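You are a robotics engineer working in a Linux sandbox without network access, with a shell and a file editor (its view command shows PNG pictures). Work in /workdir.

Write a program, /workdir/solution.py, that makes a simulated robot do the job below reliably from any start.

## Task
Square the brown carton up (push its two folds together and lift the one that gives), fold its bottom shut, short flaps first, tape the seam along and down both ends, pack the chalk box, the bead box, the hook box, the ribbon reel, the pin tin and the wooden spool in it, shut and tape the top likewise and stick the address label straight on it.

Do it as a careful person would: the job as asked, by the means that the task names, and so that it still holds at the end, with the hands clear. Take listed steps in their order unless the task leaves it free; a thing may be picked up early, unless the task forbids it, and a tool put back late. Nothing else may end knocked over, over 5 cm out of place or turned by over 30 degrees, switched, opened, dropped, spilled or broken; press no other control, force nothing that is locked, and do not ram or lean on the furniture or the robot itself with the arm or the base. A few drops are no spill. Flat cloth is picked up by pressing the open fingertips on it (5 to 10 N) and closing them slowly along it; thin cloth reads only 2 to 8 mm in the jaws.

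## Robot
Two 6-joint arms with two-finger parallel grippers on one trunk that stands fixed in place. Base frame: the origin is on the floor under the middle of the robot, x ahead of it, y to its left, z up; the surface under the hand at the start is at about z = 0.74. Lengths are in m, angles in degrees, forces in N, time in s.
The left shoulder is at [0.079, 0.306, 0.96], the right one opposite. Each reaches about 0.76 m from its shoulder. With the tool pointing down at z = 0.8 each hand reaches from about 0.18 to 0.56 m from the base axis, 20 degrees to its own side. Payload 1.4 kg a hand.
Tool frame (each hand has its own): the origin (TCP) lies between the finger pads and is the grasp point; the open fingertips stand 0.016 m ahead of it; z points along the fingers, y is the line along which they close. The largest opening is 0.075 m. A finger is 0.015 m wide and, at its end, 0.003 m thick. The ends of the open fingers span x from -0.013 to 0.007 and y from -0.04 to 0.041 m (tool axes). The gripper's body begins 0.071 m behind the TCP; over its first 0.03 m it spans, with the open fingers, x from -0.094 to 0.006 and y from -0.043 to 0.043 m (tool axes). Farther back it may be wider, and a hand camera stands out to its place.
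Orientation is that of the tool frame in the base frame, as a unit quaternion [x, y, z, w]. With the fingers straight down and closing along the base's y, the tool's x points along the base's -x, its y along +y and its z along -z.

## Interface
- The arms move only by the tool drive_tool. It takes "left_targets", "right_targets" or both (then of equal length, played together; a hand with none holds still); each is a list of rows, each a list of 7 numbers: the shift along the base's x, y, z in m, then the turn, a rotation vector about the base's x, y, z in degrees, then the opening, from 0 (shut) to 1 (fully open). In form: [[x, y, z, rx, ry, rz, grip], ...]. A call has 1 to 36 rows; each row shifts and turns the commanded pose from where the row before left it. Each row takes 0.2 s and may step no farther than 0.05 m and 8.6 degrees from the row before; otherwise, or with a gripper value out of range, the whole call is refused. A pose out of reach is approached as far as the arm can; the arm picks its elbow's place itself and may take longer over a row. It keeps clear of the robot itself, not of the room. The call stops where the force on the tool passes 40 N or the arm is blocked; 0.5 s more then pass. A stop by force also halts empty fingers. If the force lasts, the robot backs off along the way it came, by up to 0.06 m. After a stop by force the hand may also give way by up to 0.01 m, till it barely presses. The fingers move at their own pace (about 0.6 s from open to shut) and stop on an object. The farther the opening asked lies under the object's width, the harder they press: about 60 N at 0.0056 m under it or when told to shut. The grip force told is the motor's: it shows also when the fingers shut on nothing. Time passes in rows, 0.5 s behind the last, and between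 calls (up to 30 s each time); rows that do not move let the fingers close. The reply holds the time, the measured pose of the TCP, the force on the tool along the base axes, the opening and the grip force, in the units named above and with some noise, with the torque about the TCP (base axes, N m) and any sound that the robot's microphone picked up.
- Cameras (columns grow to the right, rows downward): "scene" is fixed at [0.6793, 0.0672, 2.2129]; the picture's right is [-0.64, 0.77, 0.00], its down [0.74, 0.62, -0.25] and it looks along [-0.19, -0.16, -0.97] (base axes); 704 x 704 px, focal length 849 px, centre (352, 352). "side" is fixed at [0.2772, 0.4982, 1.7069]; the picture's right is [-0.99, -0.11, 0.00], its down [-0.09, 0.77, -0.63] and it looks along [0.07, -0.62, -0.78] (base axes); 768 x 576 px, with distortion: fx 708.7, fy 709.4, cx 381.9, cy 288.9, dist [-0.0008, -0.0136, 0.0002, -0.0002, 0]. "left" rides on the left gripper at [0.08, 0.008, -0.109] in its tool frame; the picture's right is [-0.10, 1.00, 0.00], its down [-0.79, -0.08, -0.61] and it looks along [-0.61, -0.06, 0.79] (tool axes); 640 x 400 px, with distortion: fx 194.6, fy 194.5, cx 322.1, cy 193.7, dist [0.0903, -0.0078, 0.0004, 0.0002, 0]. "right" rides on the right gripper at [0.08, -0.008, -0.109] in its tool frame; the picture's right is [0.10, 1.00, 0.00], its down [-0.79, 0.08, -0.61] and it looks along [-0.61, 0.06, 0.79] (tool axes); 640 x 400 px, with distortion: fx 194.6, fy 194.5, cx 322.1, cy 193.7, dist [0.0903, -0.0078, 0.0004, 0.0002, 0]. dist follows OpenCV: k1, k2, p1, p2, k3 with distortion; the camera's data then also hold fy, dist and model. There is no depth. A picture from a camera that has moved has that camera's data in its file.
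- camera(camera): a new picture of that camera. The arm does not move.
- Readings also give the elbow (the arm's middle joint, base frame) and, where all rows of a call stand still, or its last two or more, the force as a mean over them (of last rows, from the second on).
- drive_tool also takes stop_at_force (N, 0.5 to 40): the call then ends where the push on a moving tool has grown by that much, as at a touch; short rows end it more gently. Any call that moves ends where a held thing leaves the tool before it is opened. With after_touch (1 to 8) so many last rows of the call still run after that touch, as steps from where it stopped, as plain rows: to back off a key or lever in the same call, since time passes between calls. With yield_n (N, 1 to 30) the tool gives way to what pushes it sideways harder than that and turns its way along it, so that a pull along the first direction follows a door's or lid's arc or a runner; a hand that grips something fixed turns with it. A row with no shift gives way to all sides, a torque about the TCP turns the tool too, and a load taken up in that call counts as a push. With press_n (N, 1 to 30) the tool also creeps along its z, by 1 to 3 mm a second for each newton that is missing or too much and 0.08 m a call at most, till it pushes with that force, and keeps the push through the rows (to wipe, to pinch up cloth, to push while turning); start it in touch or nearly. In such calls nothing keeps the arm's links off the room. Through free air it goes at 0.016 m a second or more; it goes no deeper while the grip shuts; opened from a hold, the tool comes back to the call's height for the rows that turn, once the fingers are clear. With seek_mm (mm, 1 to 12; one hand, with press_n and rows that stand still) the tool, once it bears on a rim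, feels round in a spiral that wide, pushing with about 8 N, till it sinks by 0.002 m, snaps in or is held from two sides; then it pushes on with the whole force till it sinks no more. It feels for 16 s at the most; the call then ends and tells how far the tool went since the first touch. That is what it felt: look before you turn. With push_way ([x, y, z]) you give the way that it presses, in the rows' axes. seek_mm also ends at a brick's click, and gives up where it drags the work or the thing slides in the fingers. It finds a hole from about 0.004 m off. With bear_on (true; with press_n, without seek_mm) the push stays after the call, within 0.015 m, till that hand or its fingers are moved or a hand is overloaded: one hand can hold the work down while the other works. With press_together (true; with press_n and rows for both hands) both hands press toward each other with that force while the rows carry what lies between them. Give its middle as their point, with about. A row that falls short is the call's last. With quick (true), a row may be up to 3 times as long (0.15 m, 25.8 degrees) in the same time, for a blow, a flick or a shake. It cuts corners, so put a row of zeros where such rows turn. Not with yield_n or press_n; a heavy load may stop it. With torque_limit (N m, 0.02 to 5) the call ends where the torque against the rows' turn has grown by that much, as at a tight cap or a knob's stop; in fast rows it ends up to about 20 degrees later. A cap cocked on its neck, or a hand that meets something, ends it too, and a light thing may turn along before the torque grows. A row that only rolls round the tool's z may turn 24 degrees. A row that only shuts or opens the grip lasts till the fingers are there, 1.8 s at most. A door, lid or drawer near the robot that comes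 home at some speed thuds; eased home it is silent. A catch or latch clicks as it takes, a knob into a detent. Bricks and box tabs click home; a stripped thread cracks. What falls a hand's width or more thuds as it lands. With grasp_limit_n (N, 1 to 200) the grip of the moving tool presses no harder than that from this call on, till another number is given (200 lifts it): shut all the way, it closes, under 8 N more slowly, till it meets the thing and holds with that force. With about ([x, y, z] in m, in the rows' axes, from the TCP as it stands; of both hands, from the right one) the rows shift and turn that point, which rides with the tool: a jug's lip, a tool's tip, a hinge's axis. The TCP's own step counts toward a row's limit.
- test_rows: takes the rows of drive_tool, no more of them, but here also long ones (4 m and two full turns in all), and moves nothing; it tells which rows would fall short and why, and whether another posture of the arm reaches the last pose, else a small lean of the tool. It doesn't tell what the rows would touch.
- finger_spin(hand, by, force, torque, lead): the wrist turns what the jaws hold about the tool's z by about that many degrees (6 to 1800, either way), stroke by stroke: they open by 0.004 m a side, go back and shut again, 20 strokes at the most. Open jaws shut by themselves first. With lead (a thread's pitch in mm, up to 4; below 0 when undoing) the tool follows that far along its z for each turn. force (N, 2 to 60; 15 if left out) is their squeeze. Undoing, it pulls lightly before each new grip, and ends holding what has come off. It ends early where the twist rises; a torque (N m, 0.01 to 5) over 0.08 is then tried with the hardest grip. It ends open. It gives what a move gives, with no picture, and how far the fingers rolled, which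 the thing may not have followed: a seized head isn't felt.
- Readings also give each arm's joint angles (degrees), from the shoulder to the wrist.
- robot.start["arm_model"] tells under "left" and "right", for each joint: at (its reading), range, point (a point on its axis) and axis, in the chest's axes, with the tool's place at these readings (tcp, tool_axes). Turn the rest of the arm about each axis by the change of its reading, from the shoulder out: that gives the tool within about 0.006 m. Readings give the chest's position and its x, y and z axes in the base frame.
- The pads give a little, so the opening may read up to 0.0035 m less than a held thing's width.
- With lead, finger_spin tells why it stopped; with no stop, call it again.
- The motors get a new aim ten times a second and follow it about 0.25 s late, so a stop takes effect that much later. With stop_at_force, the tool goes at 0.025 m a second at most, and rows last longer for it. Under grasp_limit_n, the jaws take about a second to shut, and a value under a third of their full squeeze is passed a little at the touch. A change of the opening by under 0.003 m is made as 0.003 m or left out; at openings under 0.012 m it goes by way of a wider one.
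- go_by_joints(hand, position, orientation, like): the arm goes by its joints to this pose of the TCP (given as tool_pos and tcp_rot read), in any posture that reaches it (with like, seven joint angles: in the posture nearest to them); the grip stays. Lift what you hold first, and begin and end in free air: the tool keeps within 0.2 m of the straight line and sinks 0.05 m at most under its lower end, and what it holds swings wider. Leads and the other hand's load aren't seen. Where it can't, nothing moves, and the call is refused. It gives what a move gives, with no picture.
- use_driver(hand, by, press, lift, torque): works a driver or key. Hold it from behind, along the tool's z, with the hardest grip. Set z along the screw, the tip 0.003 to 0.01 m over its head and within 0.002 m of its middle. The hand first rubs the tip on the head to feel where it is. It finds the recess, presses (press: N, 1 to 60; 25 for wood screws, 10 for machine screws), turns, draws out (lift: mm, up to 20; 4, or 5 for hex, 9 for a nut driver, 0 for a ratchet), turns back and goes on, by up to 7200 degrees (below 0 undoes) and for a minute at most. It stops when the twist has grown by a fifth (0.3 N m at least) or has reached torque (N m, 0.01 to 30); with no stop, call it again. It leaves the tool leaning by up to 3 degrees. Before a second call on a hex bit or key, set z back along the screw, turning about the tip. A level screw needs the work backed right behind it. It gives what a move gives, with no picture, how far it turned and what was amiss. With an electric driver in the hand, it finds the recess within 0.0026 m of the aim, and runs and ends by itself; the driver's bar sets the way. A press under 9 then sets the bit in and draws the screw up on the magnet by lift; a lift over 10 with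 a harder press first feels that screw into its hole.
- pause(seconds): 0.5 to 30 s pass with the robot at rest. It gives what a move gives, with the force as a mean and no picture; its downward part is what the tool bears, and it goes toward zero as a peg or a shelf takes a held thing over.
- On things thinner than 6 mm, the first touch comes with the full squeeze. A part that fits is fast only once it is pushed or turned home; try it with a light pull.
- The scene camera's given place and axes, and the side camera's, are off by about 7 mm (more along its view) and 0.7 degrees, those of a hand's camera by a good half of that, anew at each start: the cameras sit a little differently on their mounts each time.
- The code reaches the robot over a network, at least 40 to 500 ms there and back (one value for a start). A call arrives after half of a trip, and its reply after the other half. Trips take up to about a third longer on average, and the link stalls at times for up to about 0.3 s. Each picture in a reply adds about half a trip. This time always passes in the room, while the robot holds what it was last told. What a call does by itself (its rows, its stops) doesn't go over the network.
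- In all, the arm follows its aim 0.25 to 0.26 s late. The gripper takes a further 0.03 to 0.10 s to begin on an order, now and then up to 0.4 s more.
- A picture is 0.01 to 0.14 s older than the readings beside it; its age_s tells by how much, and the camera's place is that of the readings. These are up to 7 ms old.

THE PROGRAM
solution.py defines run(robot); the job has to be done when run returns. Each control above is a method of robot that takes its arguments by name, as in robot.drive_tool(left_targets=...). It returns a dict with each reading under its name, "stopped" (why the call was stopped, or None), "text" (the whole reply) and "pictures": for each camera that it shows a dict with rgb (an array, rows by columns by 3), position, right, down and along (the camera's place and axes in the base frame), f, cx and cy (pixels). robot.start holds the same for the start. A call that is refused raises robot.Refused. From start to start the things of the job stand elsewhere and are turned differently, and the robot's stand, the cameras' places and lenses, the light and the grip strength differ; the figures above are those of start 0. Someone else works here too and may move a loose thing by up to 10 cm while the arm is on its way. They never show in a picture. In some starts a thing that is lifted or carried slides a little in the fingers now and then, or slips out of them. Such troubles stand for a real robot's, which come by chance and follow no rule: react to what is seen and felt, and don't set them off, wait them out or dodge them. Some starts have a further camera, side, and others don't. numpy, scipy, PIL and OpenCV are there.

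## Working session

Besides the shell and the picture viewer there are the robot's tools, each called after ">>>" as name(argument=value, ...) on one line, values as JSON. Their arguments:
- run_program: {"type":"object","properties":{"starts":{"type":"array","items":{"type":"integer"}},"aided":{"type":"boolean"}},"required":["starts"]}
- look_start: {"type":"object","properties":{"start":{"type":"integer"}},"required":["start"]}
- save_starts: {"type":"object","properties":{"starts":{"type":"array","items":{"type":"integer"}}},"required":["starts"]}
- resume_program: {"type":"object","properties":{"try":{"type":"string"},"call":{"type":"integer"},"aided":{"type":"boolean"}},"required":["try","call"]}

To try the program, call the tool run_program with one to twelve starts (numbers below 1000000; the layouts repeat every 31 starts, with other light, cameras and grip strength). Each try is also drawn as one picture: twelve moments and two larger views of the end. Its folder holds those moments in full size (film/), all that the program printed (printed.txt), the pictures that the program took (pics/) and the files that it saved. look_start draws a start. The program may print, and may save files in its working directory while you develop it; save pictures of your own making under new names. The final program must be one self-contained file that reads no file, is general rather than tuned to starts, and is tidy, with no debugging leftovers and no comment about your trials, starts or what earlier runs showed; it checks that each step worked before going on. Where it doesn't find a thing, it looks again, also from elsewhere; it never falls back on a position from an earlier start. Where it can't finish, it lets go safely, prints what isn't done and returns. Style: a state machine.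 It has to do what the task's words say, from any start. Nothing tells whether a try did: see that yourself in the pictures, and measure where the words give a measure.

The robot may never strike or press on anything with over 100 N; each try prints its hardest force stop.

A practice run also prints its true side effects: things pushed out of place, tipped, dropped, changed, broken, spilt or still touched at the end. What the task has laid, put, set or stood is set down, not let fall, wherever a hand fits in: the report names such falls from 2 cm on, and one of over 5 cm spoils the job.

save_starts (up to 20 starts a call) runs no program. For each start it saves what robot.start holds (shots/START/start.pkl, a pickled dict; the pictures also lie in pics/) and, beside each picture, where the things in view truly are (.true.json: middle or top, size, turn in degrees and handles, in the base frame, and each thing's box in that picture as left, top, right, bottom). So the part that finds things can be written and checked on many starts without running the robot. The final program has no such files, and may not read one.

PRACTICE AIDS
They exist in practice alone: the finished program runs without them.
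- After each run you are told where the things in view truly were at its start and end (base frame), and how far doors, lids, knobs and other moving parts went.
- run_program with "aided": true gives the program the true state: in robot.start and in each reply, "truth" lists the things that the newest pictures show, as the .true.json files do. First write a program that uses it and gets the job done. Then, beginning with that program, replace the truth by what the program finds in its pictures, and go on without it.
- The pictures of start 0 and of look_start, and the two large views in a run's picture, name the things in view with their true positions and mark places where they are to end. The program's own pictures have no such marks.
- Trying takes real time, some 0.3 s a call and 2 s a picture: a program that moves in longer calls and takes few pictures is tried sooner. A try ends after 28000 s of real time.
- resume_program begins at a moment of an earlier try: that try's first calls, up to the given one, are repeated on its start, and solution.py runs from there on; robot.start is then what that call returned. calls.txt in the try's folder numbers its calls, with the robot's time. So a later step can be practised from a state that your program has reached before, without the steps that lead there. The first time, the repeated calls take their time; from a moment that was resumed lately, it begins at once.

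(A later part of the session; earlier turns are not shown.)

```bash
cd /workdir && cat src/carton.py src/vision.py src/calib.py
```

```text
from body import *


# ---------------------------------------------------------------- the carton's shape

LENGTH, WIDTH, BOARD, FLAP, SLOT = 0.22, 0.15, 0.0035, 0.075, 0.003
SIDES = 'LRNF'
RIM = {'L': 0.0475, 'R': 0.0475, 'N': 0.051, 'F': 0.051}
SPAN = {'L': WIDTH / 2, 'R': WIDTH / 2, 'N': LENGTH / 2, 'F': LENGTH / 2}


class Carton:
    """Pose and shape of the carton.

    Its frame sits in the middle of the near long wall: x runs along that wall to the right, y across
    to the far wall and z toward the end that is worked on. The sides are Left, Right, Near and Far.
    A flap's angle is 0 in line with its wall and 90 when shut. Sealed: the other end is shut."""

    def __init__(self, T, skew, flaps=None, sealed=False):
        self.T, self.skew, self.sealed = T, skew, sealed
        self.flaps = dict.fromkeys(SIDES, 0.0) | (flaps or {})
        self.e, self.f, self.w = T[:3, :3].T
        self.g = T[:3, :3] @ heading(skew)
        self.middle = T[:3, 3] + WIDTH / 2 * self.g
        self.yaw = azimuth(self.e)
        self.top = self.middle + (RIM['N'] + BOARD) * self.w

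    def but(self, T=None, skew=None, **flaps):
        return Carton(self.T if T is None else T, self.skew if skew is None else skew, self.flaps | flaps, self.sealed)

    def nudged(self, d):
        """The carton after a shift (3), a turn about its middle (3) and changes of skew (1) and flaps (4)."""
        T = shifted(about(self.middle, spin(d[3:6])) @ self.T, d[:3])
        return self.but(T, self.skew + d[6], **{k: self.flaps[k] + x for k, x in zip(SIDES, d[7:])})

    def hinge(self, k):
        """The middle of a flap's crease, the inward normal of its wall and the crease's direction."""
        if k in 'LR':
            s = 1 if k == 'R' else -1
            return self.middle + s * LENGTH / 2 * self.e + RIM[k] * self.w, s * cross(self.w, self.g), self.g
        s = 1 if k == 'F' else -1
        return self.middle + s * WIDTH / 2 * self.g + RIM[k] * self.w, -s * self.f, self.e

    def blocks(self, without=''):
        """The boards: for each side its flap at the working end, its wall and its other flap."""
        out = []
        for k in SIDES:
            p, n, t = self.hinge(k)
            for i, (root, way, angle, size) in enumerate([
                    (p, self.w, self.flaps[k], FLAP), (p, -self.w, 0, 2 * RIM[k]),
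                    (p - 2 * RIM[k] * self.w, -self.w, 90 * self.sealed, FLAP)]):
                c, s = cos_sin(angle)
                along, outward = c * way + s * n, s * way - c * n
                T = frame(root + size / 2 * along + BOARD / 2 * outward, np.column_stack([t, along, outward]))
                if i or k not in without:
                    out.append(Block(T, (SPAN[k] - (SLOT if i != 1 else 0), size / 2, BOARD / 2)))
        return out
from carton import *


# ---------------------------------------------------------------- pictures

def ramp(x, low, high):
    return np.clip((x - low) / (high - low), 0.0, 1.0)


class View:
    """A picture, its camera's lens and pose, and its colours with the cast taken out."""

    def __init__(self, picture):
        R = axes(picture['along'], picture['down'])
        self.T = frame(picture['position'], R)
        self.focal = vec(picture['f'], picture.get('fy', picture['f']))
        self.centre = vec(picture['cx'], picture['cy']) - 0.5
        self.dist = np.array(picture.get('dist', np.zeros(5)), float)
        self.size = vec(*picture['rgb'].shape[1::-1])
        self.log = np.log(cv2.GaussianBlur(picture['rgb'].astype(np.float32), (0, 0), 0.7) + 8)
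        r, g, b = cv2.split(self.log)
        self.light, warm, green = (r + g + b) / 3, r - b, g - (r + b) / 2
        plain = (self.light > np.median(self.light) - 0.2) & (np.abs(warm - 0.12) < 0.33) & (np.abs(green) < 0.12)
        if plain.sum() < 500:
            self.warm, self.green, self.level = warm - 0.1, green, 5.0
        else:
            self.warm, self.green = warm - np.percentile(warm[plain], 30), green - np.median(green[plain])
            self.level = float(np.median(self.light[plain]))
        self.light = self.light - self.level
        self.hidden = np.zeros((0, 4))
        self.spread = np.full(6, 1e-6)
        self.pivot = self.T[:3, 3]

    def pixels(self, P, T=None):
        d = apply(inv(self.T if T is None else T), P)
        z = np.maximum(d[..., 2], 1e-3)
        x, y = d[..., 0] / z, d[..., 1] / z
        k1, k2, p1, p2, k3 = self.dist
        r2 = np.minimum(x * x + y * y, 5.0)
        f = 1 + r2 * (k1 + r2 * (k2 + r2 * k3))
        uv = np.stack([x * f + 2 * p1 * x * y + p2 * (r2 + 2 * x * x), y * f + p1 * (r2 + 2 * y * y) + 2 * p2 * x * y], -1)
        return uv * self.focal + self.centre

    def rays(self, uv):
        xy = cv2.undistortPoints(((np.asarray(uv, float) - self.centre) / self.focal).reshape(-1, 1, 2), np.eye(3), self.dist)
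        d = np.column_stack([xy[:, 0], np.ones(len(xy))]) @ self.T[:3, :3].T
        return d / np.linalg.norm(d, axis=1, keepdims=True)

    def shows(self, P, border=2):
        """Which of the points lie in the picture and not behind the robot."""
        uv = self.pixels(P)
        ok = ((uv > border) & (uv < self.size - 1 - border)).all(axis=-1)
        d, c = P - self.T[:3, 3], self.hidden[:, :3] - self.T[:3, 3]
        far = np.linalg.norm(d, axis=1, keepdims=True)
        along = d / far @ c.T
        behind = ((c * c).sum(axis=1) - along ** 2 < self.hidden[:, 3] ** 2) & (along > 0) & (along < far)
        return ok & ~behind.any(axis=1)

    @staticmethod
    def read(image, uv):
        uv = np.asarray(uv, np.float32)
        return cv2.remap(image, uv[..., 0], uv[..., 1], cv2.INTER_LINEAR, borderMode=cv2.BORDER_REPLICATE)

    def brown(self):
        return (ramp(self.warm, 0.2, 0.42) * ramp(self.green, -0.12, -0.05)).astype(np.float32)

    def black(self):
        return (ramp(-self.light, 0.55, 0.85) * ramp(-self.warm, -0.45, -0.3)).astype(np.float32)


# ---------------------------------------------------------------- fitting a shape to the edges in pictures

def first_hits(origin, rays, blocks):
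    """For each ray: how far the nearest block is, the normal of the face met and whether that is a board's rim."""
    R = np.array([b.T[:3, :3] for b in blocks])
    half = np.array([b.half for b in blocks])
    o = np.array([(origin - b.T[:3, 3]) @ b.T[:3, :3] for b in blocks])[:, None]
    d = rays @ R
    d = np.where(np.abs(d) < 1e-9, 1e-9, d)
    near, far = (-np.sign(d) * half[:, None] - o) / d, (np.sign(d) * half[:, None] - o) / d
    enter = near.max(axis=2)
    enter = np.where((enter < far.min(axis=2)) & (enter > 0), enter, 9.0)
    which, each = enter.argmin(axis=0), np.arange(len(rays))
    axis = near[which, each].argmax(axis=1)
    return enter[which, each], R[which, :, axis], (half[which, axis] > 0.005) & (half[which].min(axis=1) < 0.005)


FREE, STEP, RIM_EDGE, CREASE = range(4)


class Outline:
    """Points on those edges of some blocks that a view should show, and the picture across each of them."""

    def __init__(self, view, blocks, step):
        eye, rows = view.T[:3, 3], []
        for i, block in enumerate(blocks):
            o = (eye - block.T[:3, 3]) @ block.T[:3, :3]
            for a in np.flatnonzero(block.half > 0.005):
                b, c = sorted({0, 1, 2} - {a}, key=lambda k: -block.half[k])
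                for sb, sc in ((1, 1), (1, -1), (-1, 1), (-1, -1)):
                    faces = int(sb * o[b] > block.half[b]) + int(sc * o[c] > block.half[c])
                    if not faces:
                        continue
                    p, out = np.zeros((40, 3)), np.zeros(3)
                    p[:, a], p[:, b], p[:, c] = np.linspace(-0.92, 0.92, 40), sb, sc
                    out[b], out[c] = sb, sc if faces == 1 else -sc
                    p *= block.half
                    uv = view.pixels(apply(block.T, p))
                    walked = np.cumsum(np.linalg.norm(np.diff(uv, axis=0, prepend=uv[:1]), axis=1)) / step + 0.5
                    p = p[np.diff(np.floor(walked), prepend=0) > 0]
                    tail = [*block.T[:3, a], *(block.T[:3, :3] @ out), i, len(rows), faces]
                    rows.append(np.column_stack([p, apply(block.T, p), np.tile(tail, (len(p), 1))]))
        rows = np.vstack(rows)
        rows = rows[view.shows(rows[:, 3:6], 4)]
        P, along, out = rows[:, 3:6], rows[:, 6:9], rows[:, 9:12]
        far = np.linalg.norm(P - eye, axis=1)
        ray = (P - eye) / far[:, None]
        aside = np.cross(ray, along)
        aside *= (np.sign((aside * out).sum(axis=1)) / (np.linalg.norm(aside, axis=1) + 1e-9))[:, None]
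        pixel, wide = 1 / view.focal[0], np.maximum(0.008 / far, 2.5 / view.focal[0])[:, None]
        (_, face, _), (_, _, broad_rim), (inner, _, on_rim), (next_to, _, to_rim), (outer, _, _), (farther, next_face, _) = (
            first_hits(eye, ray + s * aside, blocks) for s in (-wide, -pixel, -0.1 * pixel, 0.1 * pixel, 1.8 * pixel, wide))
        drop = np.abs(((eye + farther[:, None] * (ray + wide * aside) - P) * face).sum(axis=1))
        in_line = np.abs((face * next_face).sum(axis=1)) > 0.9
        joined = (np.abs(next_to - far) < 0.002) & ~to_rim & ~on_rim
        beside, _, rim_beside = first_hits(eye, ray + pixel * aside, blocks)
        kind = np.select([(rows[:, 14] == 1) & (outer > 8), in_line & joined & (farther < 8),
                          (rows[:, 14] == 2) & rim_beside & (beside < 8), (farther < 8) & (~in_line | (drop > 0.02))],
                         [FREE, CREASE, RIM_EDGE, STEP], -1)
        grounded = P[:, 2] < TABLE + 0.002
        keep = (inner > far - 0.002) & (outer > far - 0.012) & (kind >= 0) & ~(broad_rim & (P[:, 2] < TABLE + 0.008))
        self.local, self.block, self.kind = rows[keep, :3], rows[keep, 12].astype(int), kind[keep]
        self.edge = rows[keep, 13].astype(int)
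        self.uv = view.pixels(P[keep])
        tangent = view.pixels(P[keep] + 0.001 * along[keep]) - self.uv
        normal = tangent[:, ::-1] * (1, -1) / (np.linalg.norm(tangent, axis=1, keepdims=True) + 1e-9)
        self.normal = normal * np.sign(((view.pixels(P[keep] + 0.001 * aside[keep]) - self.uv) * normal).sum(axis=1))[:, None]
        self.slack = 0.5 + np.where((kind == STEP) | grounded, 0.002, 0.0006)[keep] * view.focal[0] / far[keep]

    def offsets(self, view, blocks, T):
        """How far each point moves outward in the picture with other blocks or another camera pose."""
        frames = np.array([b.T for b in blocks])[self.block]
        P = np.einsum('nij,nj->ni', frames[:, :3, :3], self.local) + frames[:, :3, 3]
        return ((view.pixels(P, T) - self.uv) * self.normal).sum(axis=1)

    def scores(self, view, own, black, reach):
        """For each point and each offset up to the reach: how much the picture there looks like its edge."""
        uv = self.uv[:, None] + np.arange(-reach - 4, reach + 5)[None, :, None] * self.normal[:, None]
        beside = 1.5 * (self.normal[:, ::-1] * (1, -1))[:, None]
        log = sum(view.read(view.log, uv + s * beside) for s in (-1, 0, 1)) / 3 - view.level
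        colour, light, like, dark = np.exp(log / 2), log.mean(axis=2), view.read(own, uv), view.read(black, uv)

        def at(profile, k):
            return profile[:, 4 + k:profile.shape[1] - 4 + k]

        change = [np.linalg.norm(at(colour, k + 1) - at(colour, k - 1), axis=2) for k in (-1, 0, 1)]
        sharp = (change[1] / (np.max(change, axis=0) + 1e-6)) ** 4 * ramp(change[1], 0.015, 0.09)
        dip = [at(light, k - 3) + at(light, k + 3) - 2 * at(light, k) for k in (-1, 0, 1)]
        lowest = ramp(dip[1] / (np.abs(dip).max(axis=0) + 1e-6), 0, 1) ** 4
        valley = lowest * ramp(np.minimum(at(light, -3), at(light, 3)) - at(light, 0), 0.015, 0.07)
        outside, robot = np.minimum(at(like, 3), at(like, 4)), np.minimum(at(dark, 2), at(dark, 4))
        fits = np.choose(self.kind[:, None], [
            sharp * (1 - 0.85 * outside) * (1 - 0.8 * robot), 0.5 * sharp * (1 - 0.5 * robot),
            0.7 * sharp * ramp(at(light, -2) - at(light, 1), 0.05, 0.3), 0.7 * valley * at(like, 3)])
        return fits * np.maximum(at(like, -2), at(like, -4))


def edge_lines(score, place, most=4):
    """The best straight lines through the scores of one edge: (gain, offset at each point, weights)."""
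    n, reach = len(score), score.shape[1] // 2
    wide = np.maximum(score, 0.85 * cv2.dilate(score.astype(np.float32), np.ones((1, 3))))
    slopes = np.arange(-min(reach, 3 * n), min(reach, 3 * n) + 1)
    columns = np.rint(slopes[:, None] * place).astype(int)[:, :, None] + np.arange(2 * reach + 1) + reach
    sums = np.pad(wide, ((0, 0), (reach, reach)))[np.arange(n)[None, :, None], columns].sum(axis=1).astype(np.float32)
    peaks = np.argwhere((sums >= cv2.dilate(sums, np.ones((7, 5)))) & (sums > max(1.2, 0.2 * n)))
    lines = []
    for i, j in sorted(peaks, key=lambda p: -sums[p[0], p[1]])[:most]:
        near = np.clip(columns[i, :, j, None] - reach + np.arange(-2, 3), 0, 2 * reach)
        weight = score[np.arange(n)[:, None], near] * (0.2, 0.9, 1, 0.9, 0.2) + 1e-6
        lines.append((sums[i, j] - 0.15 * n, (near * weight).sum(axis=1) / weight.sum(axis=1) - reach, weight.max(axis=1)))
    return lines


def agreeing(edges, start):
    """Picks for each edge the line, if any, that agrees best with the other edges and the guess.

    All is in units of the guess's spread. Gives the change and its covariance."""
    score, x, P = np.zeros(1), start[None], np.eye(len(start))[None]
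    for J, place, slack, lines in sorted(edges, key=lambda e: -e[3][0][0]):
        options = [(score, x, P)]
        for gain, offset, weight in lines:
            lever = place - np.average(place, weights=weight)
            fit = np.array([weight / weight.sum(), weight * lever / math.sqrt(weight.sum() * (weight * lever ** 2).sum())])
            fit *= math.sqrt(min(weight.sum(), 16) / 8) / slack
            H, z = fit @ J, fit @ offset
            PH = P @ H.T
            S = np.linalg.inv(H @ PH + np.eye(2))
            miss = z - x @ H.T
            cost = np.einsum('ni,nij,nj->n', miss, S, miss) - 0.3 * np.log(np.linalg.det(S))
            options.append((score + 1.5 * gain - cost / 2, x + np.einsum('nij,nj->ni', PH @ S, miss), P - PH @ S @ PH.transpose(0, 2, 1)))
        score, x, P = (np.concatenate(part) for part in zip(*options))
        best = np.argsort(-score)[:40]
        score, x, P = score[best], x[best], P[best]
    return x[0], P[0]


class Fit:
    """A shape and the poses of some cameras, each moved within its spread till the edges match the pictures.

    shape, moves (of the cameras), spread (what is left of the shape's), support (the share of
    its free outline that was found) and found (how many points of the outline were) are the result."""

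    def __init__(self, shape, spread, views, colour=View.brown):
        self.guess, self.views, self.n = shape, views, len(spread)
        self.scale = np.concatenate([spread] + [v.spread for v in views])
        self.maps = [(colour(v), v.black()) for v in views]
        x = np.zeros(len(self.scale))
        for share in (2.5, 1.2, 0.4, 0.0):
            edges = self.edges(x, share)
            change, P = agreeing(edges, -x)
            x = x + change
        self.edges(x, 0.0)
        self.shape, self.moves = self.unpack(x)
        self.spread = (np.sqrt(np.abs(np.diag(P))) * self.scale)[:self.n]
        self.strain, self.x, self.P = float(x @ x), x, P

    def unpack(self, x):
        x = x * self.scale
        parts = x[self.n:].reshape(-1, 6)
        return self.guess.nudged(x[:self.n]), [shifted(about(v.pivot, spin(d[3:])), d[:3]) for v, d in zip(self.views, parts)]

    def edges(self, x, share):
        """For each edge in each view: how its points move with x, and the lines that it may lie on."""
        shape, moves = self.unpack(x)
        blocks = shape.blocks()
        steps = []
        for i, step in enumerate(0.01 * np.eye(len(x))):
            other_shape, other_moves = self.unpack(x + step)
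            steps.append((other_shape.blocks() if i < self.n else blocks, other_moves))
        edges, seen, self.found = [], [0.0], 0.0
        for k, given in enumerate(self.views):
            view = copy.copy(given)
            view.T = moves[k] @ given.T
            view.hidden = np.column_stack([apply(moves[k], given.hidden[:, :3]), given.hidden[:, 3]])
            outline = Outline(view, blocks, 5.0)
            if len(outline.uv) < 3:
                continue
            J = np.column_stack([outline.offsets(view, b, m[k] @ given.T) for b, m in steps]) * 100
            reach = np.clip(share * np.linalg.norm(J, axis=1) + 2 * outline.slack + 1, 3, 50).astype(int)
            scores = outline.scores(view, *self.maps[k], reach.max())
            close = np.abs(np.arange(-reach.max(), reach.max() + 1)) <= 1.5 * outline.slack[:, None] + 0.5
            seen += list((scores * close).max(axis=1)[outline.kind == FREE])
            self.found += (scores * close).max(axis=1).sum()
            for edge in np.unique(outline.edge):
                i = np.flatnonzero(outline.edge == edge)
                if len(i) < 3:
                    continue
                place = np.linalg.norm(outline.uv[i] - outline.uv[i[0]], axis=1)
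                place, r = 2 * place / place.max() - 1, reach[i].max()
                lines = edge_lines(scores[i, reach.max() - r:reach.max() + r + 1], place)
                if lines:
                    edges.append((J[i], place, outline.slack[i].mean(), lines))
        self.support = float(np.mean(seen))
        return edges
from vision import *


# ---------------------------------------------------------------- from readings to true poses

class Truing:
    """How an arm's true pose differs from its readings.

    The numbers are the joints' offsets (6) and their sag in degrees per N m (5), the shift and turn
    of the arm's base (6) and those of the camera on its mount (6)."""

    USUAL = vec(0, 0.1, 0, 0, 0, 0, 0.05, 0.08, 0.5, 1.35, 0.3, 0, 0, 0, 0, -1.0, 0, 0, 0, 0, 0, 0, 0)
    SPREAD = vec(0.4, 0.4, 0.4, 2.5, 2.0, 2.0, 0.04, 0.06, 0.3, 0.3, 0.3,
                 0.002, 0.002, 0.002, 0.5, 0.5, 0.3, 0.003, 0.003, 0.003, 0.4, 0.4, 0.4)
    HOME = vec(0, 7, 103, 70, 0, 0)
    MASSES = [(1.4, (0, 0, 0.13)), (1.0, (0.12, 0, 0.05)), (0.45, (0.05, 0, 0.03)), (0.4, (0.02, 0, 0)),
              (0.45, (-0.035, 0, -0.1))]

    def __init__(self, hand, change=0.0):
        self.hand = hand
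        x = self.USUAL + self.SPREAD * change
        self.offsets, self.sag = x[:6], np.r_[0, x[6:11]]
        read, bent = fk(hand, self.HOME)[:3, 3], fk(hand, self.HOME + self.bend(self.HOME))[:3, 3]
        self.base = shifted(about(bent, spin(x[14:17])), read - bent + x[11:14])
        self.mount = frame(x[17:20], spin(x[20:]))

    def bend(self, q):
        points, ways = joint_axes(self.hand, q)
        torque = np.zeros(6)
        for n, (link, (mass, at)) in enumerate(zip(chain(self.hand, q), self.MASSES), 2):
            lever = apply(link, at) - points[:n]
            torque[:n] += 9.8 * mass * (lever[:, 0] * ways[:n, 1] - lever[:, 1] * ways[:n, 0])
        return self.offsets + self.sag * torque

    def true(self, T):
        q = reach(self.hand, T)
        return self.base @ fk(self.hand, q + self.bend(q))

    def read(self, T):
        q = reach(self.hand, inv(self.base) @ T)
        return fk(self.hand, q - self.bend(q - self.bend(q)))


def twist(M, p):
    """The shift of the point p and the turn that a motion makes."""
    return np.r_[apply(M, p) - p, rotvec(M[:3, :3])]


def calibrate(sightings, middle):
    """Finds both arms' truings, and the motion from where the flat carton was thought to lie to where it does.

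    A sighting is a hand, its read pose, its pose as fitted to the carton's picture and that fit's covariance."""
    n = len(Truing.USUAL)
    weights = [np.linalg.cholesky(np.linalg.inv(P + np.diag([0.0008 ** 2] * 3 + [0.12 ** 2] * 3))).T
               for _, _, _, P in sightings]

    def unpack(x):
        slide = shifted(about(middle, rz(1.5 * x[-1])), vec(0.015 * x[-3], 0.015 * x[-2], 0))
        return {h: Truing(h, x[i * n:i * n + n]) for i, h in enumerate(HANDS)}, slide

    def misses(x):
        truing, slide = unpack(x)
        return np.array([W @ twist(truing[h].true(read) @ truing[h].mount @ inv(slide @ seen), seen[:3, 3])
                         for (h, read, seen, _), W in zip(sightings, weights)])

    x = np.zeros(2 * n + 3)
    miss = misses(x)
    J = np.stack([(misses(step) - miss) / 0.2 for step in 0.2 * np.eye(len(x))], axis=-1)
    for k in range(7):
        trust = 1 / np.sqrt(1 + (k > 0) * (miss ** 2).sum(axis=1) / 25)
        A, b = (J * trust[:, None, None]).reshape(-1, len(x)), (miss * trust[:, None]).ravel()
        x -= np.linalg.solve(A.T @ A + np.eye(len(x)), A.T @ b + x)
        miss = misses(x)
    return *unpack(x), (miss ** 2).sum(axis=1)
```

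```bash
cd /workdir && cat src/motion.py
```

```text
from body import *


# ---------------------------------------------------------------- moving the arms

OPEN = 0.075
PARK = {'left': vec(25, -12, 95, 70, 0, 0), 'right': vec(5, -25, 85, 70, 0, 0)}


def between(A, B, step=0.03, turn_step=7.0):
    """Poses on the straight way from A to B, without A."""
    d, a = gap(A, B)
    n = max(1, math.ceil(max(d / step, a / turn_step) - 1e-6))
    return [blend(A, B, (i + 1) / n) for i in range(n)]


def by_joints(hand, qa, qb, step=0.036, turn_step=7.5):
    """Poses on the way from one set of joint angles to another, without the first."""
    n = max(1, int(np.abs(qb - qa).max() / turn_step))
    while True:
        poses = [fk(hand, qa + (qb - qa) * i / n) for i in range(n + 1)]
        steps = np.array([gap(a, b) for a, b in zip(poses, poses[1:])]).max(axis=0)
        over = max(steps[0] / step, steps[1] / turn_step)
        if over <= 1:
            return poses[1:]
        n = max(n + 1, int(n * over))


def other(hand):
    return HANDS[1 - HANDS.index(hand)]


class Arms:
    """Drives the two arms and keeps track of what they were told."""

    def __init__(self, robot):
        self.robot = robot
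        self.last = robot.pause(seconds=0.5)
        self.cmd = {h: self.pose(h) for h in HANDS}
        self.opening = {h: min(OPEN, self.width(h)) for h in HANDS}
        self.load = {h: None for h in HANDS}
        self.rng = np.random.default_rng(1)

    def pose(self, hand):
        return frame(self.last[hand + '_tool_pos'], Rot.from_quat(self.last[hand + '_tcp_rot']).as_matrix())

    def width(self, hand):
        return self.last[hand + '_grip_width']

    def force(self, hand):
        return np.array(self.last[hand + '_force'], float)

    def joints(self, hand):
        return joints_of(hand, self.last[hand + '_joint angles'])

    def shape(self, hand):
        balls = hand_balls(max(self.opening[hand], self.width(hand)))
        return balls if self.load[hand] is None else np.vstack([balls, self.load[hand]])

    def balls(self, hand):
        return arm_balls(hand, self.joints(hand), self.shape(hand))

    def play(self, paths, openings=None, **options):
        """Runs through the poses of one or both hands. Returns why it stopped early, or None."""
        n = max(len(p) for p in paths.values())
        paths = {h: [self.cmd[h]] + list(p) + [p[-1]] * (n - len(p)) for h, p in paths.items()}
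        self.opening.update(openings or {})
        for i in range(0, n, 36):
            rows = {}
            for h, p in paths.items():
                part = p[i:i + 37]
                rows[h + '_targets'] = [
                    [*map(float, B[:3, 3] - A[:3, 3]), *map(float, rotvec(B[:3, :3] @ A[:3, :3].T)),
                     float(np.clip(self.opening[h] / OPEN, 0, 1))] for A, B in zip(part, part[1:])]
            self.last = self.robot.drive_tool(**rows, **options)
            LOG(self.last, {h: p[min(i + 36, n)] for h, p in paths.items()})
            short = [line for line in self.last['text'].split('\n') if 'out of reach' in line]
            stop = self.last['stopped'] or (short and short[0])
            if stop:
                for h in paths:
                    self.cmd[h] = self.pose(h)
                return stop
            for h, p in paths.items():
                self.cmd[h] = p[min(i + 36, n)]
        return None

    def run(self, paths, openings=None, **options):
        stop = self.play(paths, openings, **options)
        if stop:
            raise Trouble(stop)

    def line(self, hand, T, step=0.02, opening=None, **options):
        self.run({hand: between(self.cmd[hand], T, step)}, None if opening is None else {hand: opening}, **options)

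    def shift(self, hand, d, step=0.02, **options):
        self.line(hand, shifted(self.cmd[hand], d), step, **options)

    def grip(self, hand, opening, **options):
        self.run({hand: [self.cmd[hand]]}, {hand: opening}, **options)

    def settle(self, hand, T, rounds=2, within=0.002):
        """Makes up for the sag and friction of the joints till the hand is read at T."""
        for _ in range(rounds):
            now = self.pose(hand)
            d, w = T[:3, 3] - now[:3, 3], rotvec(T[:3, :3] @ now[:3, :3].T)
            if np.linalg.norm(d) < within and np.linalg.norm(w) < 1.5:
                return
            R = Rot.from_rotvec(np.radians(0.7 * w)).as_matrix() @ self.cmd[hand][:3, :3]
            self.line(hand, frame(self.cmd[hand][:3, 3] + 0.8 * d, R), 0.006)

    def feel(self, hand, d, force=4.0):
        """Moves by d till something is touched. Tells whether anything was."""
        stop = self.play({hand: between(self.cmd[hand], shifted(self.cmd[hand], d), 0.003)}, stop_at_force=force)
        if stop and 'out of reach' in stop:
            raise Trouble(stop)
        return bool(stop)

    def route(self, hand, goal, blocks):
        """Joint angles on a clear way to the goal."""
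        start, shape, beside = self.joints(hand), self.shape(hand), self.balls(other(hand))

        def room(q):
            balls = arm_balls(hand, q, shape)
            return min(room_gap(balls, blocks), self_gap(balls), arms_gap(balls, beside) - 0.015)

        ends = [(q, room(q)) for q in (start, goal)]
        weights = vec(1, 1, 0.8, 0.5, 0.4, 0.25)

        def far(a, b):
            return np.linalg.norm((a - b) * weights)

        def clear(a, b):
            n = int(far(a, b) / 2.0) + 1
            for i in sorted(range(1, n + 1), key=lambda k: -(k & -k)):
                q = a + (b - a) * i / n
                if room(q) < min([0.035] + [min(g, 0.035) - 0.004 + 0.001 * far(q, e) for e, g in ends]):
                    return False
            return True

        if clear(start, goal):
            return [start, goal]
        low, high = Q_LOW + 8, Q_HIGH - 8
        low[2] = 48
        trees = [[(start, None)], [(goal, None)]]

        def trace(tree, i):
            return [] if i is None else trace(tree, tree[i][1]) + [tree[i][0]]

        for k in range(1500):
            tree, opposite = trees[k % 2], trees[1 - k % 2]
            i = self.rng.integers(len(tree)) if k > 60 else 0
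            q = tree[i][0] + self.rng.normal(size=6) * vec(12, 10, 14, 16, 18, 25) * self.rng.uniform(0.3, 1.6)
            q = np.clip(q + vec(0, -9, -3, 0, 0, 0), low, high)
            if not clear(tree[i][0], q):
                continue
            tree.append((q, i))
            for j in np.argsort([far(q, node[0]) for node in opposite])[:2]:
                if clear(q, opposite[j][0]):
                    way = trace(tree, len(tree) - 1) + trace(opposite, j)[::-1]
                    way = way[::-1] if k % 2 else way
                    short = [way.pop(0)]
                    while way:
                        m = next((m for m in range(len(way) - 1, 0, -1) if clear(short[-1], way[m])), 0)
                        short.append(way[m])
                        way = way[m + 1:]
                    return short
        raise Trouble('no clear way for the %s arm' % hand)

    def travel(self, hand, T, blocks, opening=None, step=0.036):
        """Takes a hand to T through free air."""
        if margin(hand, T) < 0:
            raise Trouble('a pose is out of the reach of the %s arm' % hand)
        if opening is not None:
            self.opening[hand] = opening
        way = self.route(hand, ik(hand, T), blocks)
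        poses = between(self.cmd[hand], fk(hand, way[0]), step)[:-1]
        for a, b in zip(way, way[1:]):
            poses += by_joints(hand, a, b, step, 7.0 * step / 0.036)
        path = [self.cmd[hand]]
        for P in poses + [T]:
            path += between(path[-1], P, 0.045, 8.2)
        self.run({hand: path[1:]})

    def park(self, hand, blocks):
        self.travel(hand, fk(hand, PARK[hand]), blocks)


def LOG(reply, cmd):
    import pickle
    open('log.txt', 'a').write(reply['text'] + '\n\n')
    pickle.dump(({k: v for k, v in reply.items() if k != 'pictures'}, cmd), open('log.pkl', 'ab'))
```

```bash
cd /workdir && cat src/dev.py && cat solution.py && cat v/lay.py
```

```text
from motion import *
TIP=vec(0,0,0.016)
def aim(az,pitch): return rz(az)@vec(math.cos(math.radians(pitch)),0,-math.sin(math.radians(pitch)))
def brief(a,h,tag=''):
    print(tag,h[0],np.round(a.pose(h)[:3,3],3),'err',np.round((a.pose(h)[:3,3]-a.cmd[h][:3,3])*1000).astype(int),'F',a.last[h+'_force'],'w',a.width(h))
class Eye:
    def __init__(s,robot): s.r=robot; s.t={}
    def pic(s,c):
        r=s.r.camera(camera=c); s.new={t['name'].replace('brown carton','C'):t for t in r.get('truth') or []}; s.t.update(s.new); return r['pictures'][c]
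    def state(s,*cams):
        n={}
        for c in cams: s.pic(c); n.update(s.new)
        o=[]
        for k,t in sorted(n.items()):
            if k=='C' or 'gun' in k: o.append('%s %s y%s t%s'%(k,t['centre'],t.get('yaw'),t.get('tilt')))
            elif 'now' in t and k not in ('C back wall','C right wall'): o.append('%s %s'%(k[2:].replace(' flap','').replace(' bottom','B').replace(' top','T').replace(' wall','W'),t['now']))
        print(' | '.join(o)); return n
def gun_pose(p,s,beta):
    u=-(s*math.cos(math.radians(beta))+UP*math.sin(math.radians(beta))); v=-s*math.sin(math.radians(beta))+UP*math.cos(math.radians(beta))
    return frame(p,np.column_stack([u,v,np.cross(u,v)]))
def gun_grasp(tau,flip,u=0.04):
    t=math.radians(tau); return frame((u-0.231,0.035,0),axes(vec(math.sin(t),0,-math.cos(t)),vec(0,-1 if flip else 1,0)))
def lying(hp,yaw): return frame(vec(hp[0],hp[1],0.769)+rz(yaw)@vec(0.231,-0.035,0),rz(yaw))
def gun_truth(t): return (vec(*t['centre'])+rz(t['yaw'])@vec(-0.0937,-0.0165,0))[:2],t['yaw']
WALL16=Block(frame((0.4,-0.655-0.5,1),rz(4)),(2,0.5,1))
def cs(a): return math.cos(math.radians(a)),math.sin(math.radians(a))
class Box:
    """standing carton: centre, yaw of e, wall angle, rim height"""
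    def __init__(s,c,yaw,skew,H):
        s.c=vec(c[0],c[1],TABLE); s.yaw=yaw; s.e=rz(yaw)@vec(1,0,0); s.f=np.cross(UP,s.e); s.g=rz(yaw+skew)@vec(1,0,0); s.H=H
    def hinge(s,k):
        if k in 'LR':
            sg=1 if k=='R' else -1; n=-sg*np.cross(s.g,UP); return s.c+sg*0.11*s.e+UP*(s.H-0.007),n,s.g,0.074
        sg=1 if k=='F' else -1; return s.c+sg*0.075*s.g+UP*(s.H-0.0035),-sg*s.f,s.e,0.11
    def on(s,k,th,rho,along=0,off=0.0065):
        h,n,t,_=s.hinge(k); c,si=cs(th); return h+rho*(si*n+c*UP)+off*(-c*n+si*UP)+along*t
    def blocks(s,ang):
        out=[]
        for k in 'LRNF':
            h,n,t,w=s.hinge(k); c,si=cs(ang.get(k,0)); d=si*n+c*UP
            out.append(Block(frame(h+0.0375*d,np.column_stack([t,d,np.cross(t,d)])),(w,0.0375,0.003)))
            out.append(Block(frame(h-UP*s.H/2,np.column_stack([t,UP,np.cross(t,UP)])),(w,s.H/2,0.003)))
        return out
def choose(hand,pts,blocks,opening,others=None,azs=range(-180,180,20),pitches=(30,45,60,75),rolls=range(-120,121,30),ok=None,tip=TIP):
    best=(-99,None)
    for az in azs:
        for p in pitches:
            z=aim(az,p); R0=axes(z,aim(az+90,0))
            for r in rolls:
                R=R0@rz(r)
                if ok and not ok(R): continue
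                m=99
                for i in range(len(pts))[::-1]:
                    m=min(m,comfort(hand,frame(pts[i]-R@tip,R),opening,blocks[i],others and others[i]))
                    if m<=best[0]: break
                if m>best[0]: best=(m,R,(az,p,r))
    print(hand,round(best[0]),best[2:],file=__import__('sys').stderr); return best[1]
def tipped(p,R): return frame(p-R@TIP,R)
def balls_at(h,T,opening): return arm_balls(h,ik(h,T),hand_balls(opening))
def choose2(hand,pts,blocks,opening,others=None,azs=range(-180,180,20),p0s=(25,35),p1s=(45,55,65,75),rolls=range(-90,91,30),tip=TIP):
    """orientation path: pitch goes from p0 to p1"""
    best=(-99,None); n=len(pts)
    for az in azs:
        for r in rolls:
            for p0 in p0s:
                for p1 in p1s:
                    Rf=lambda s,az=az,r=r,p0=p0,p1=p1: axes(aim(az,p0+(p1-p0)*min(1,max(0,s))),aim(az+90,0))@rz(r)
                    m=99
                    for i in [n-1,0]+list(range(1,n-1)):
                        R=Rf(i/(n-1)); m=min(m,comfort(hand,frame(pts[i]-R@tip,R),opening,blocks[i],others and others[i]))
                        if m<=best[0]: break
                    if m>best[0]: best=(m,Rf,(az,p0,p1,r))
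    print(hand,round(best[0]),best[2:],file=__import__('sys').stderr); return best[1]
def RZ(az,p): return axes(aim(az,p),aim(az+90,0))
TABLE16=[standing((0.4,0.27),0,(0.5,0.5,0.08)),WALL16]
def boxof(eye,default,H=0.179):
    t=eye.t.get('C',dict(yaw=default[2],centre=(default[0],default[1],0))); yaw=t['yaw']; return Box(vec(*t['centre'])+0.0767*rz(yaw)@vec(0,1,0),yaw,90,H)
def solid(B): return [standing(B.c,B.yaw,(0.235,0.16,B.H+0.076))]+TABLE16
def bend(a,B,k,deg,ang,h='right',alongs=(-0.02,0,0.02),lift=0.008):
    hg,n,t,_=B.hinge(k); ax=np.cross(UP,n); best=(-999,)
    def arc(G,th,l): R=turn(ax,th); return frame(hg+R@(G[:3,3]-hg)+l*UP,R@G[:3,:3])
    bl=[b for i,b in enumerate(B.blocks(ang)) if i//2!='LRNF'.index(k)]+TABLE16
    for al in alongs:
        for lean in range(-50,51,10):
            for sg in (1,-1):
                G=frame(hg+0.063*UP-0.002*n+al*t,axes(turn(n,lean)@-UP,sg*n))
                E=arc(G,deg,lift)
                m=min(comfort(h,T,0.04,bl,a.balls(other(h))) for T in (shifted(G,-0.045*G[:3,2]),G,E,shifted(E,-0.03*E[:3,2]+0.02*UP)))
                if m>best[0]: best=(m,G,(al,lean,sg))
    m,G,w=best; print('bend',k,round(m),w,file=__import__('sys').stderr)
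    a.travel(h,shifted(G,-0.045*G[:3,2]),solid(B),0.04); a.line(h,G); a.settle(h,G); a.grip(h,0,grasp_limit_n=40); G=a.cmd[h]
    a.run({h:[arc(G,0,lift/2)]+[arc(G,x,lift) for x in np.arange(0,deg+1,5)]+[arc(G,x,lift/2) for x in np.arange(deg,deg*0.55,-5)]+[arc(G,deg*0.53,0)]})
    a.grip(h,0.03); a.shift(h,-0.04*a.cmd[h][:3,2]+0.005*UP)
def squeeze(a,B,k,w1,ang,h='right'):
    hg,n,t,_=B.hinge(k); Rm=RZ(B.yaw+90,78)
    def at(x,z,w): return frame(hg+(x-w/2-0.002)*n+z*UP-0.025*B.f-Rm@TIP,Rm)
    def go(*pts,w=0.075,step=0.006):
        path=[a.cmd[h]]
        for p in pts: path+=between(path[-1],at(*p,w),step)
        a.run({h:path[1:]},{h:w})
    a.travel(h,at(0.05,0.06,0.075),B.blocks(ang)+TABLE16,0.075); a.settle(h,at(0.05,0.06,0.075))
    go((0.052,-0.02)); go((0.052,-0.035),w=0.058); go((0.038,-0.042),w=0.042); go((w1-0.004,-0.042),w=w1)
    go((0.04,-0.025),w=0.055); go((0.05,0.0),(0.05,0.06))
def sidebend(a,B,k,deg,ang,h='left',lift=0.002,report=None):
    hg,n,t,_=B.hinge(k); ax=np.cross(UP,n); s=B.e*SIDE[h]; best=(-999,); t0=ang.get(k,0)
    def arc(G,th,l): R=turn(ax,th); return frame(hg+R@(G[:3,3]-hg)+l*UP,R@G[:3,:3])
    bl=[b for i,b in enumerate(B.blocks(ang)) if i!=2*'LRNF'.index(k)]+TABLE16
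    for p in range(-10,61,10):
        for sg in (1,-1):
            G=frame(hg+0.06*UP-0.002*n-0.098*s,axes(s*cs(p)[0]-UP*cs(p)[1],sg*n))
            G0=arc(G,t0,0)
            m=min(comfort(h,T,0.02,bl,a.balls(other(h))) for T in (shifted(G0,-0.045*G0[:3,2]),G0,arc(G,deg/2,lift),arc(G,deg,lift)))
            if m>best[0]: best=(m,G0,(p,sg))
    m,G,w=best; print('sidebend',k,round(m),w,file=__import__('sys').stderr)
    a.travel(h,shifted(G,-0.045*G[:3,2]),solid(B),0.04); a.line(h,G); a.settle(h,G); a.grip(h,0,grasp_limit_n=60); G=a.cmd[h]
    a.run({h:[arc(G,x-t0,lift) for x in np.linspace(t0,deg,int((deg-t0)/6)+2)]})
    if report: report()
    a.run({h:[arc(G,x-t0,0) for x in np.linspace(deg,deg*0.5,8)]})
    a.grip(h,0.025); a.shift(h,-0.045*a.cmd[h][:3,2])
GUNB=np.array([[u-0.231,v+0.035,0,r] for u,v,r in [(-0.05,0,0.018),(-0.02,0,0.018),(0.01,0,0.018),(0.06,0.005,0.028),(0.1,0.025,0.035),(0.125,0.05,0.035),(0.125,0,0.035),(0.15,0.025,0.035),(0.19,-0.015,0.03),(0.228,-0.03,0.03)]])
def gun_load(G): return np.column_stack([apply(inv(G),GUNB[:,:3]),GUNB[:,3]])
def heard(a): return [t for t in a.last['text'].split('\n') if not t.startswith(('left','right','time','chest'))]
class Gun:
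    def __init__(s,a,B,eye): s.a=a; s.B=B; s.eye=eye; s.G=gun_grasp(25,1,0.04); s.top=B.c+UP*B.H; s.off=np.zeros(3)
    def where(s):
        Q=s.a.pose('right')@inv(s.G); d=Q[:3,3]-s.top; return vec(d@s.B.e,d@s.B.f,d[2]),math.degrees(math.atan2(-Q[2,0],Q[:3,0]@s.B.e))
    def go(s,x,z,b=88,fx=0,fz=0,y=0,pic='scene',step=0.005,free=(1,1,0),rounds=3):
        a,B=s.a,s.B; hs=[]
        for i in range(rounds):
            p=vec(x,y,z)+s.off; P=gun_pose(s.top+p[0]*B.e+p[2]*UP+p[1]*B.f,-B.e,b)
            a.line('right',loaded('right',P@s.G,[(3.7*UP,apply(P,(-0.12,0.045,0))),(fx*B.e+fz*UP,P[:3,3])]),step); hs+=heard(a)
            d,bb=s.where(); err=(vec(x,y,z)-d)*free
            if np.abs(err).max()<0.004: break
            s.off+=0.7*err
        print((x,z,b,fx,fz),'roller',np.round(d,3),'b',round(bb),'off',np.round(s.off,3),np.round([a.force('right')@v for v in (B.e,B.f,UP)],1),hs)
        if pic: s.eye.pic(pic)
def lastcmd(run,h,k=-1):
    import pickle,glob
    f=open(glob.glob('/workdir/runs/%s_*/log.pkl'%run)[0],'rb'); c=[]
    try:
        while 1: c.append(pickle.load(f)[1].get(h,c and c[-1]))
    except EOFError: return c[k]
CAM=vec(0.08,0,-0.109); LOOK=vec(-0.61,0,0.79)
import sys; sys.path.insert(0,'/workdir/src')
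from dev import *
import pickle
def cam_of(h,T):
    s=SIDE[h]; return T@frame((0.08,0.008*s,-0.109),np.column_stack([unit((-0.1*s,1,0)),unit((-0.79,-0.08*s,-0.61)),unit((-0.61,-0.06*s,0.79))]))
def run(robot):
    a=Arms(robot); eye=Eye(robot); out=[]
    low=[standing((0.5,0),0,(1,1.6,0.085)),standing((0.9,-0.2),0,(0.4,1.0,0.3)),standing((0.62,0.33),0,(0.3,0.4,0.2)),Block(frame((0.4,-1.02,1)),(2,0.5,1))]
    def shot(c):
        r=robot.camera(camera=c); out.append(r); eye.t.update({t['name']:t for t in r['truth']})
    for h in HANDS: a.park(h,low[:1])
    shot('scene'); shot('right'); shot('left')
    t=eye.t.get('brown carton')
    if t: c=vec(*t['centre'])
    else: t=eye.t['brown carton inside']; c=vec(*t['top'])+0.044*rz(t['yaw'])@vec(0,1,0); c[2]=0.742
    C=apply(frame(c,rz(t['yaw'])),[(x,y,0) for x in (-0.11,0.075,0.26) for y in (-0.125,0,0.125)])
    rng=np.random.default_rng(0)
    for h in ('right','left'):
        P=[]
        for i in range(200000):
            T=frame(rng.uniform((0.3,-0.35,0.88),(0.58,0.15,1.05)),RZ(rng.uniform(-100,100),rng.uniform(5,88))@rz(rng.uniform(-110,110)))
            d=apply(inv(cam_of(h,T)),C)
            if d[:,2].min()<0.05: continue
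            u,v=195*d[:,0]/d[:,2],195*d[:,1]/d[:,2]
            ok=(abs(u)<270)&(abs(v)<170)&((v<-25)|(abs(u)>30+(v+25)))
            if ok.sum()<8 or comfort(h,T,0,low,a.balls(other(h)))<15: continue
            P.append(T)
            if len(P)==60: break
        Q=np.array([ik(h,T) for T in P]); pick=[0]
        while len(pick)<min(13,len(P)): pick.append(int(np.argmax(np.linalg.norm(Q[:,None]-Q[pick][None],axis=2).min(axis=1))))
        for k,i in enumerate(pick):
            try: a.travel(h,P[i],low,0.0 if k%4 else 0.075)
            except Trouble as e: print(e); continue
            shot(h)
            if k in (2,5):
                for s in (1,-1):
                    a.line(h,fk(h,Q[i]+s*vec(1.5,1.5,1.5,5,5,5))); a.line(h,P[i]); shot(h)
        a.park(h,low[:1])
    pickle.dump(out,open('cal.pkl','wb')); print(len(out),a.last['time_s'])
import json,glob,sys,pickle
sys.path.insert(0,'/workdir/src')
from kin import *
def things(s):
    T={}
    for f in glob.glob(f'/workdir/shots/{s}/pics/*.true.json'):
        for x in json.load(open(f))['things']: T[x['name']]=x
    if 'brown carton' not in T and 'brown carton inside' in T:
        i=T['brown carton inside']; T['brown carton']=dict(centre=[round(float(x),3) for x in vec(*i['top'])+0.044*rz(i['yaw'])@vec(0,1,0)],yaw=i['yaw'])
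    return T
if __name__=='__main__':
  for s in range(31):
    T=things(s)
    if 'brown carton' not in T: print(s,list(T)); continue
    C=T['brown carton']; c=vec(*C['centre']); R=rz(C['yaw'])
    it=[T[n]['centre'][:2] for n in ('chalk box','bead box','hook box','ribbon reel','pin tin','wooden spool') if n in T]
    L=T.get('address label')
    print(s,C['centre'][:2],int(C['yaw']),'room',int(T['spool rod']['yaw']) if 'spool rod' in T else '?','lab',L and (L['centre'][:2],int(L['yaw'])),' '.join('%d,%d'%(x*100,y*100) for x,y in sorted(it,key=lambda p:p[1])))
```

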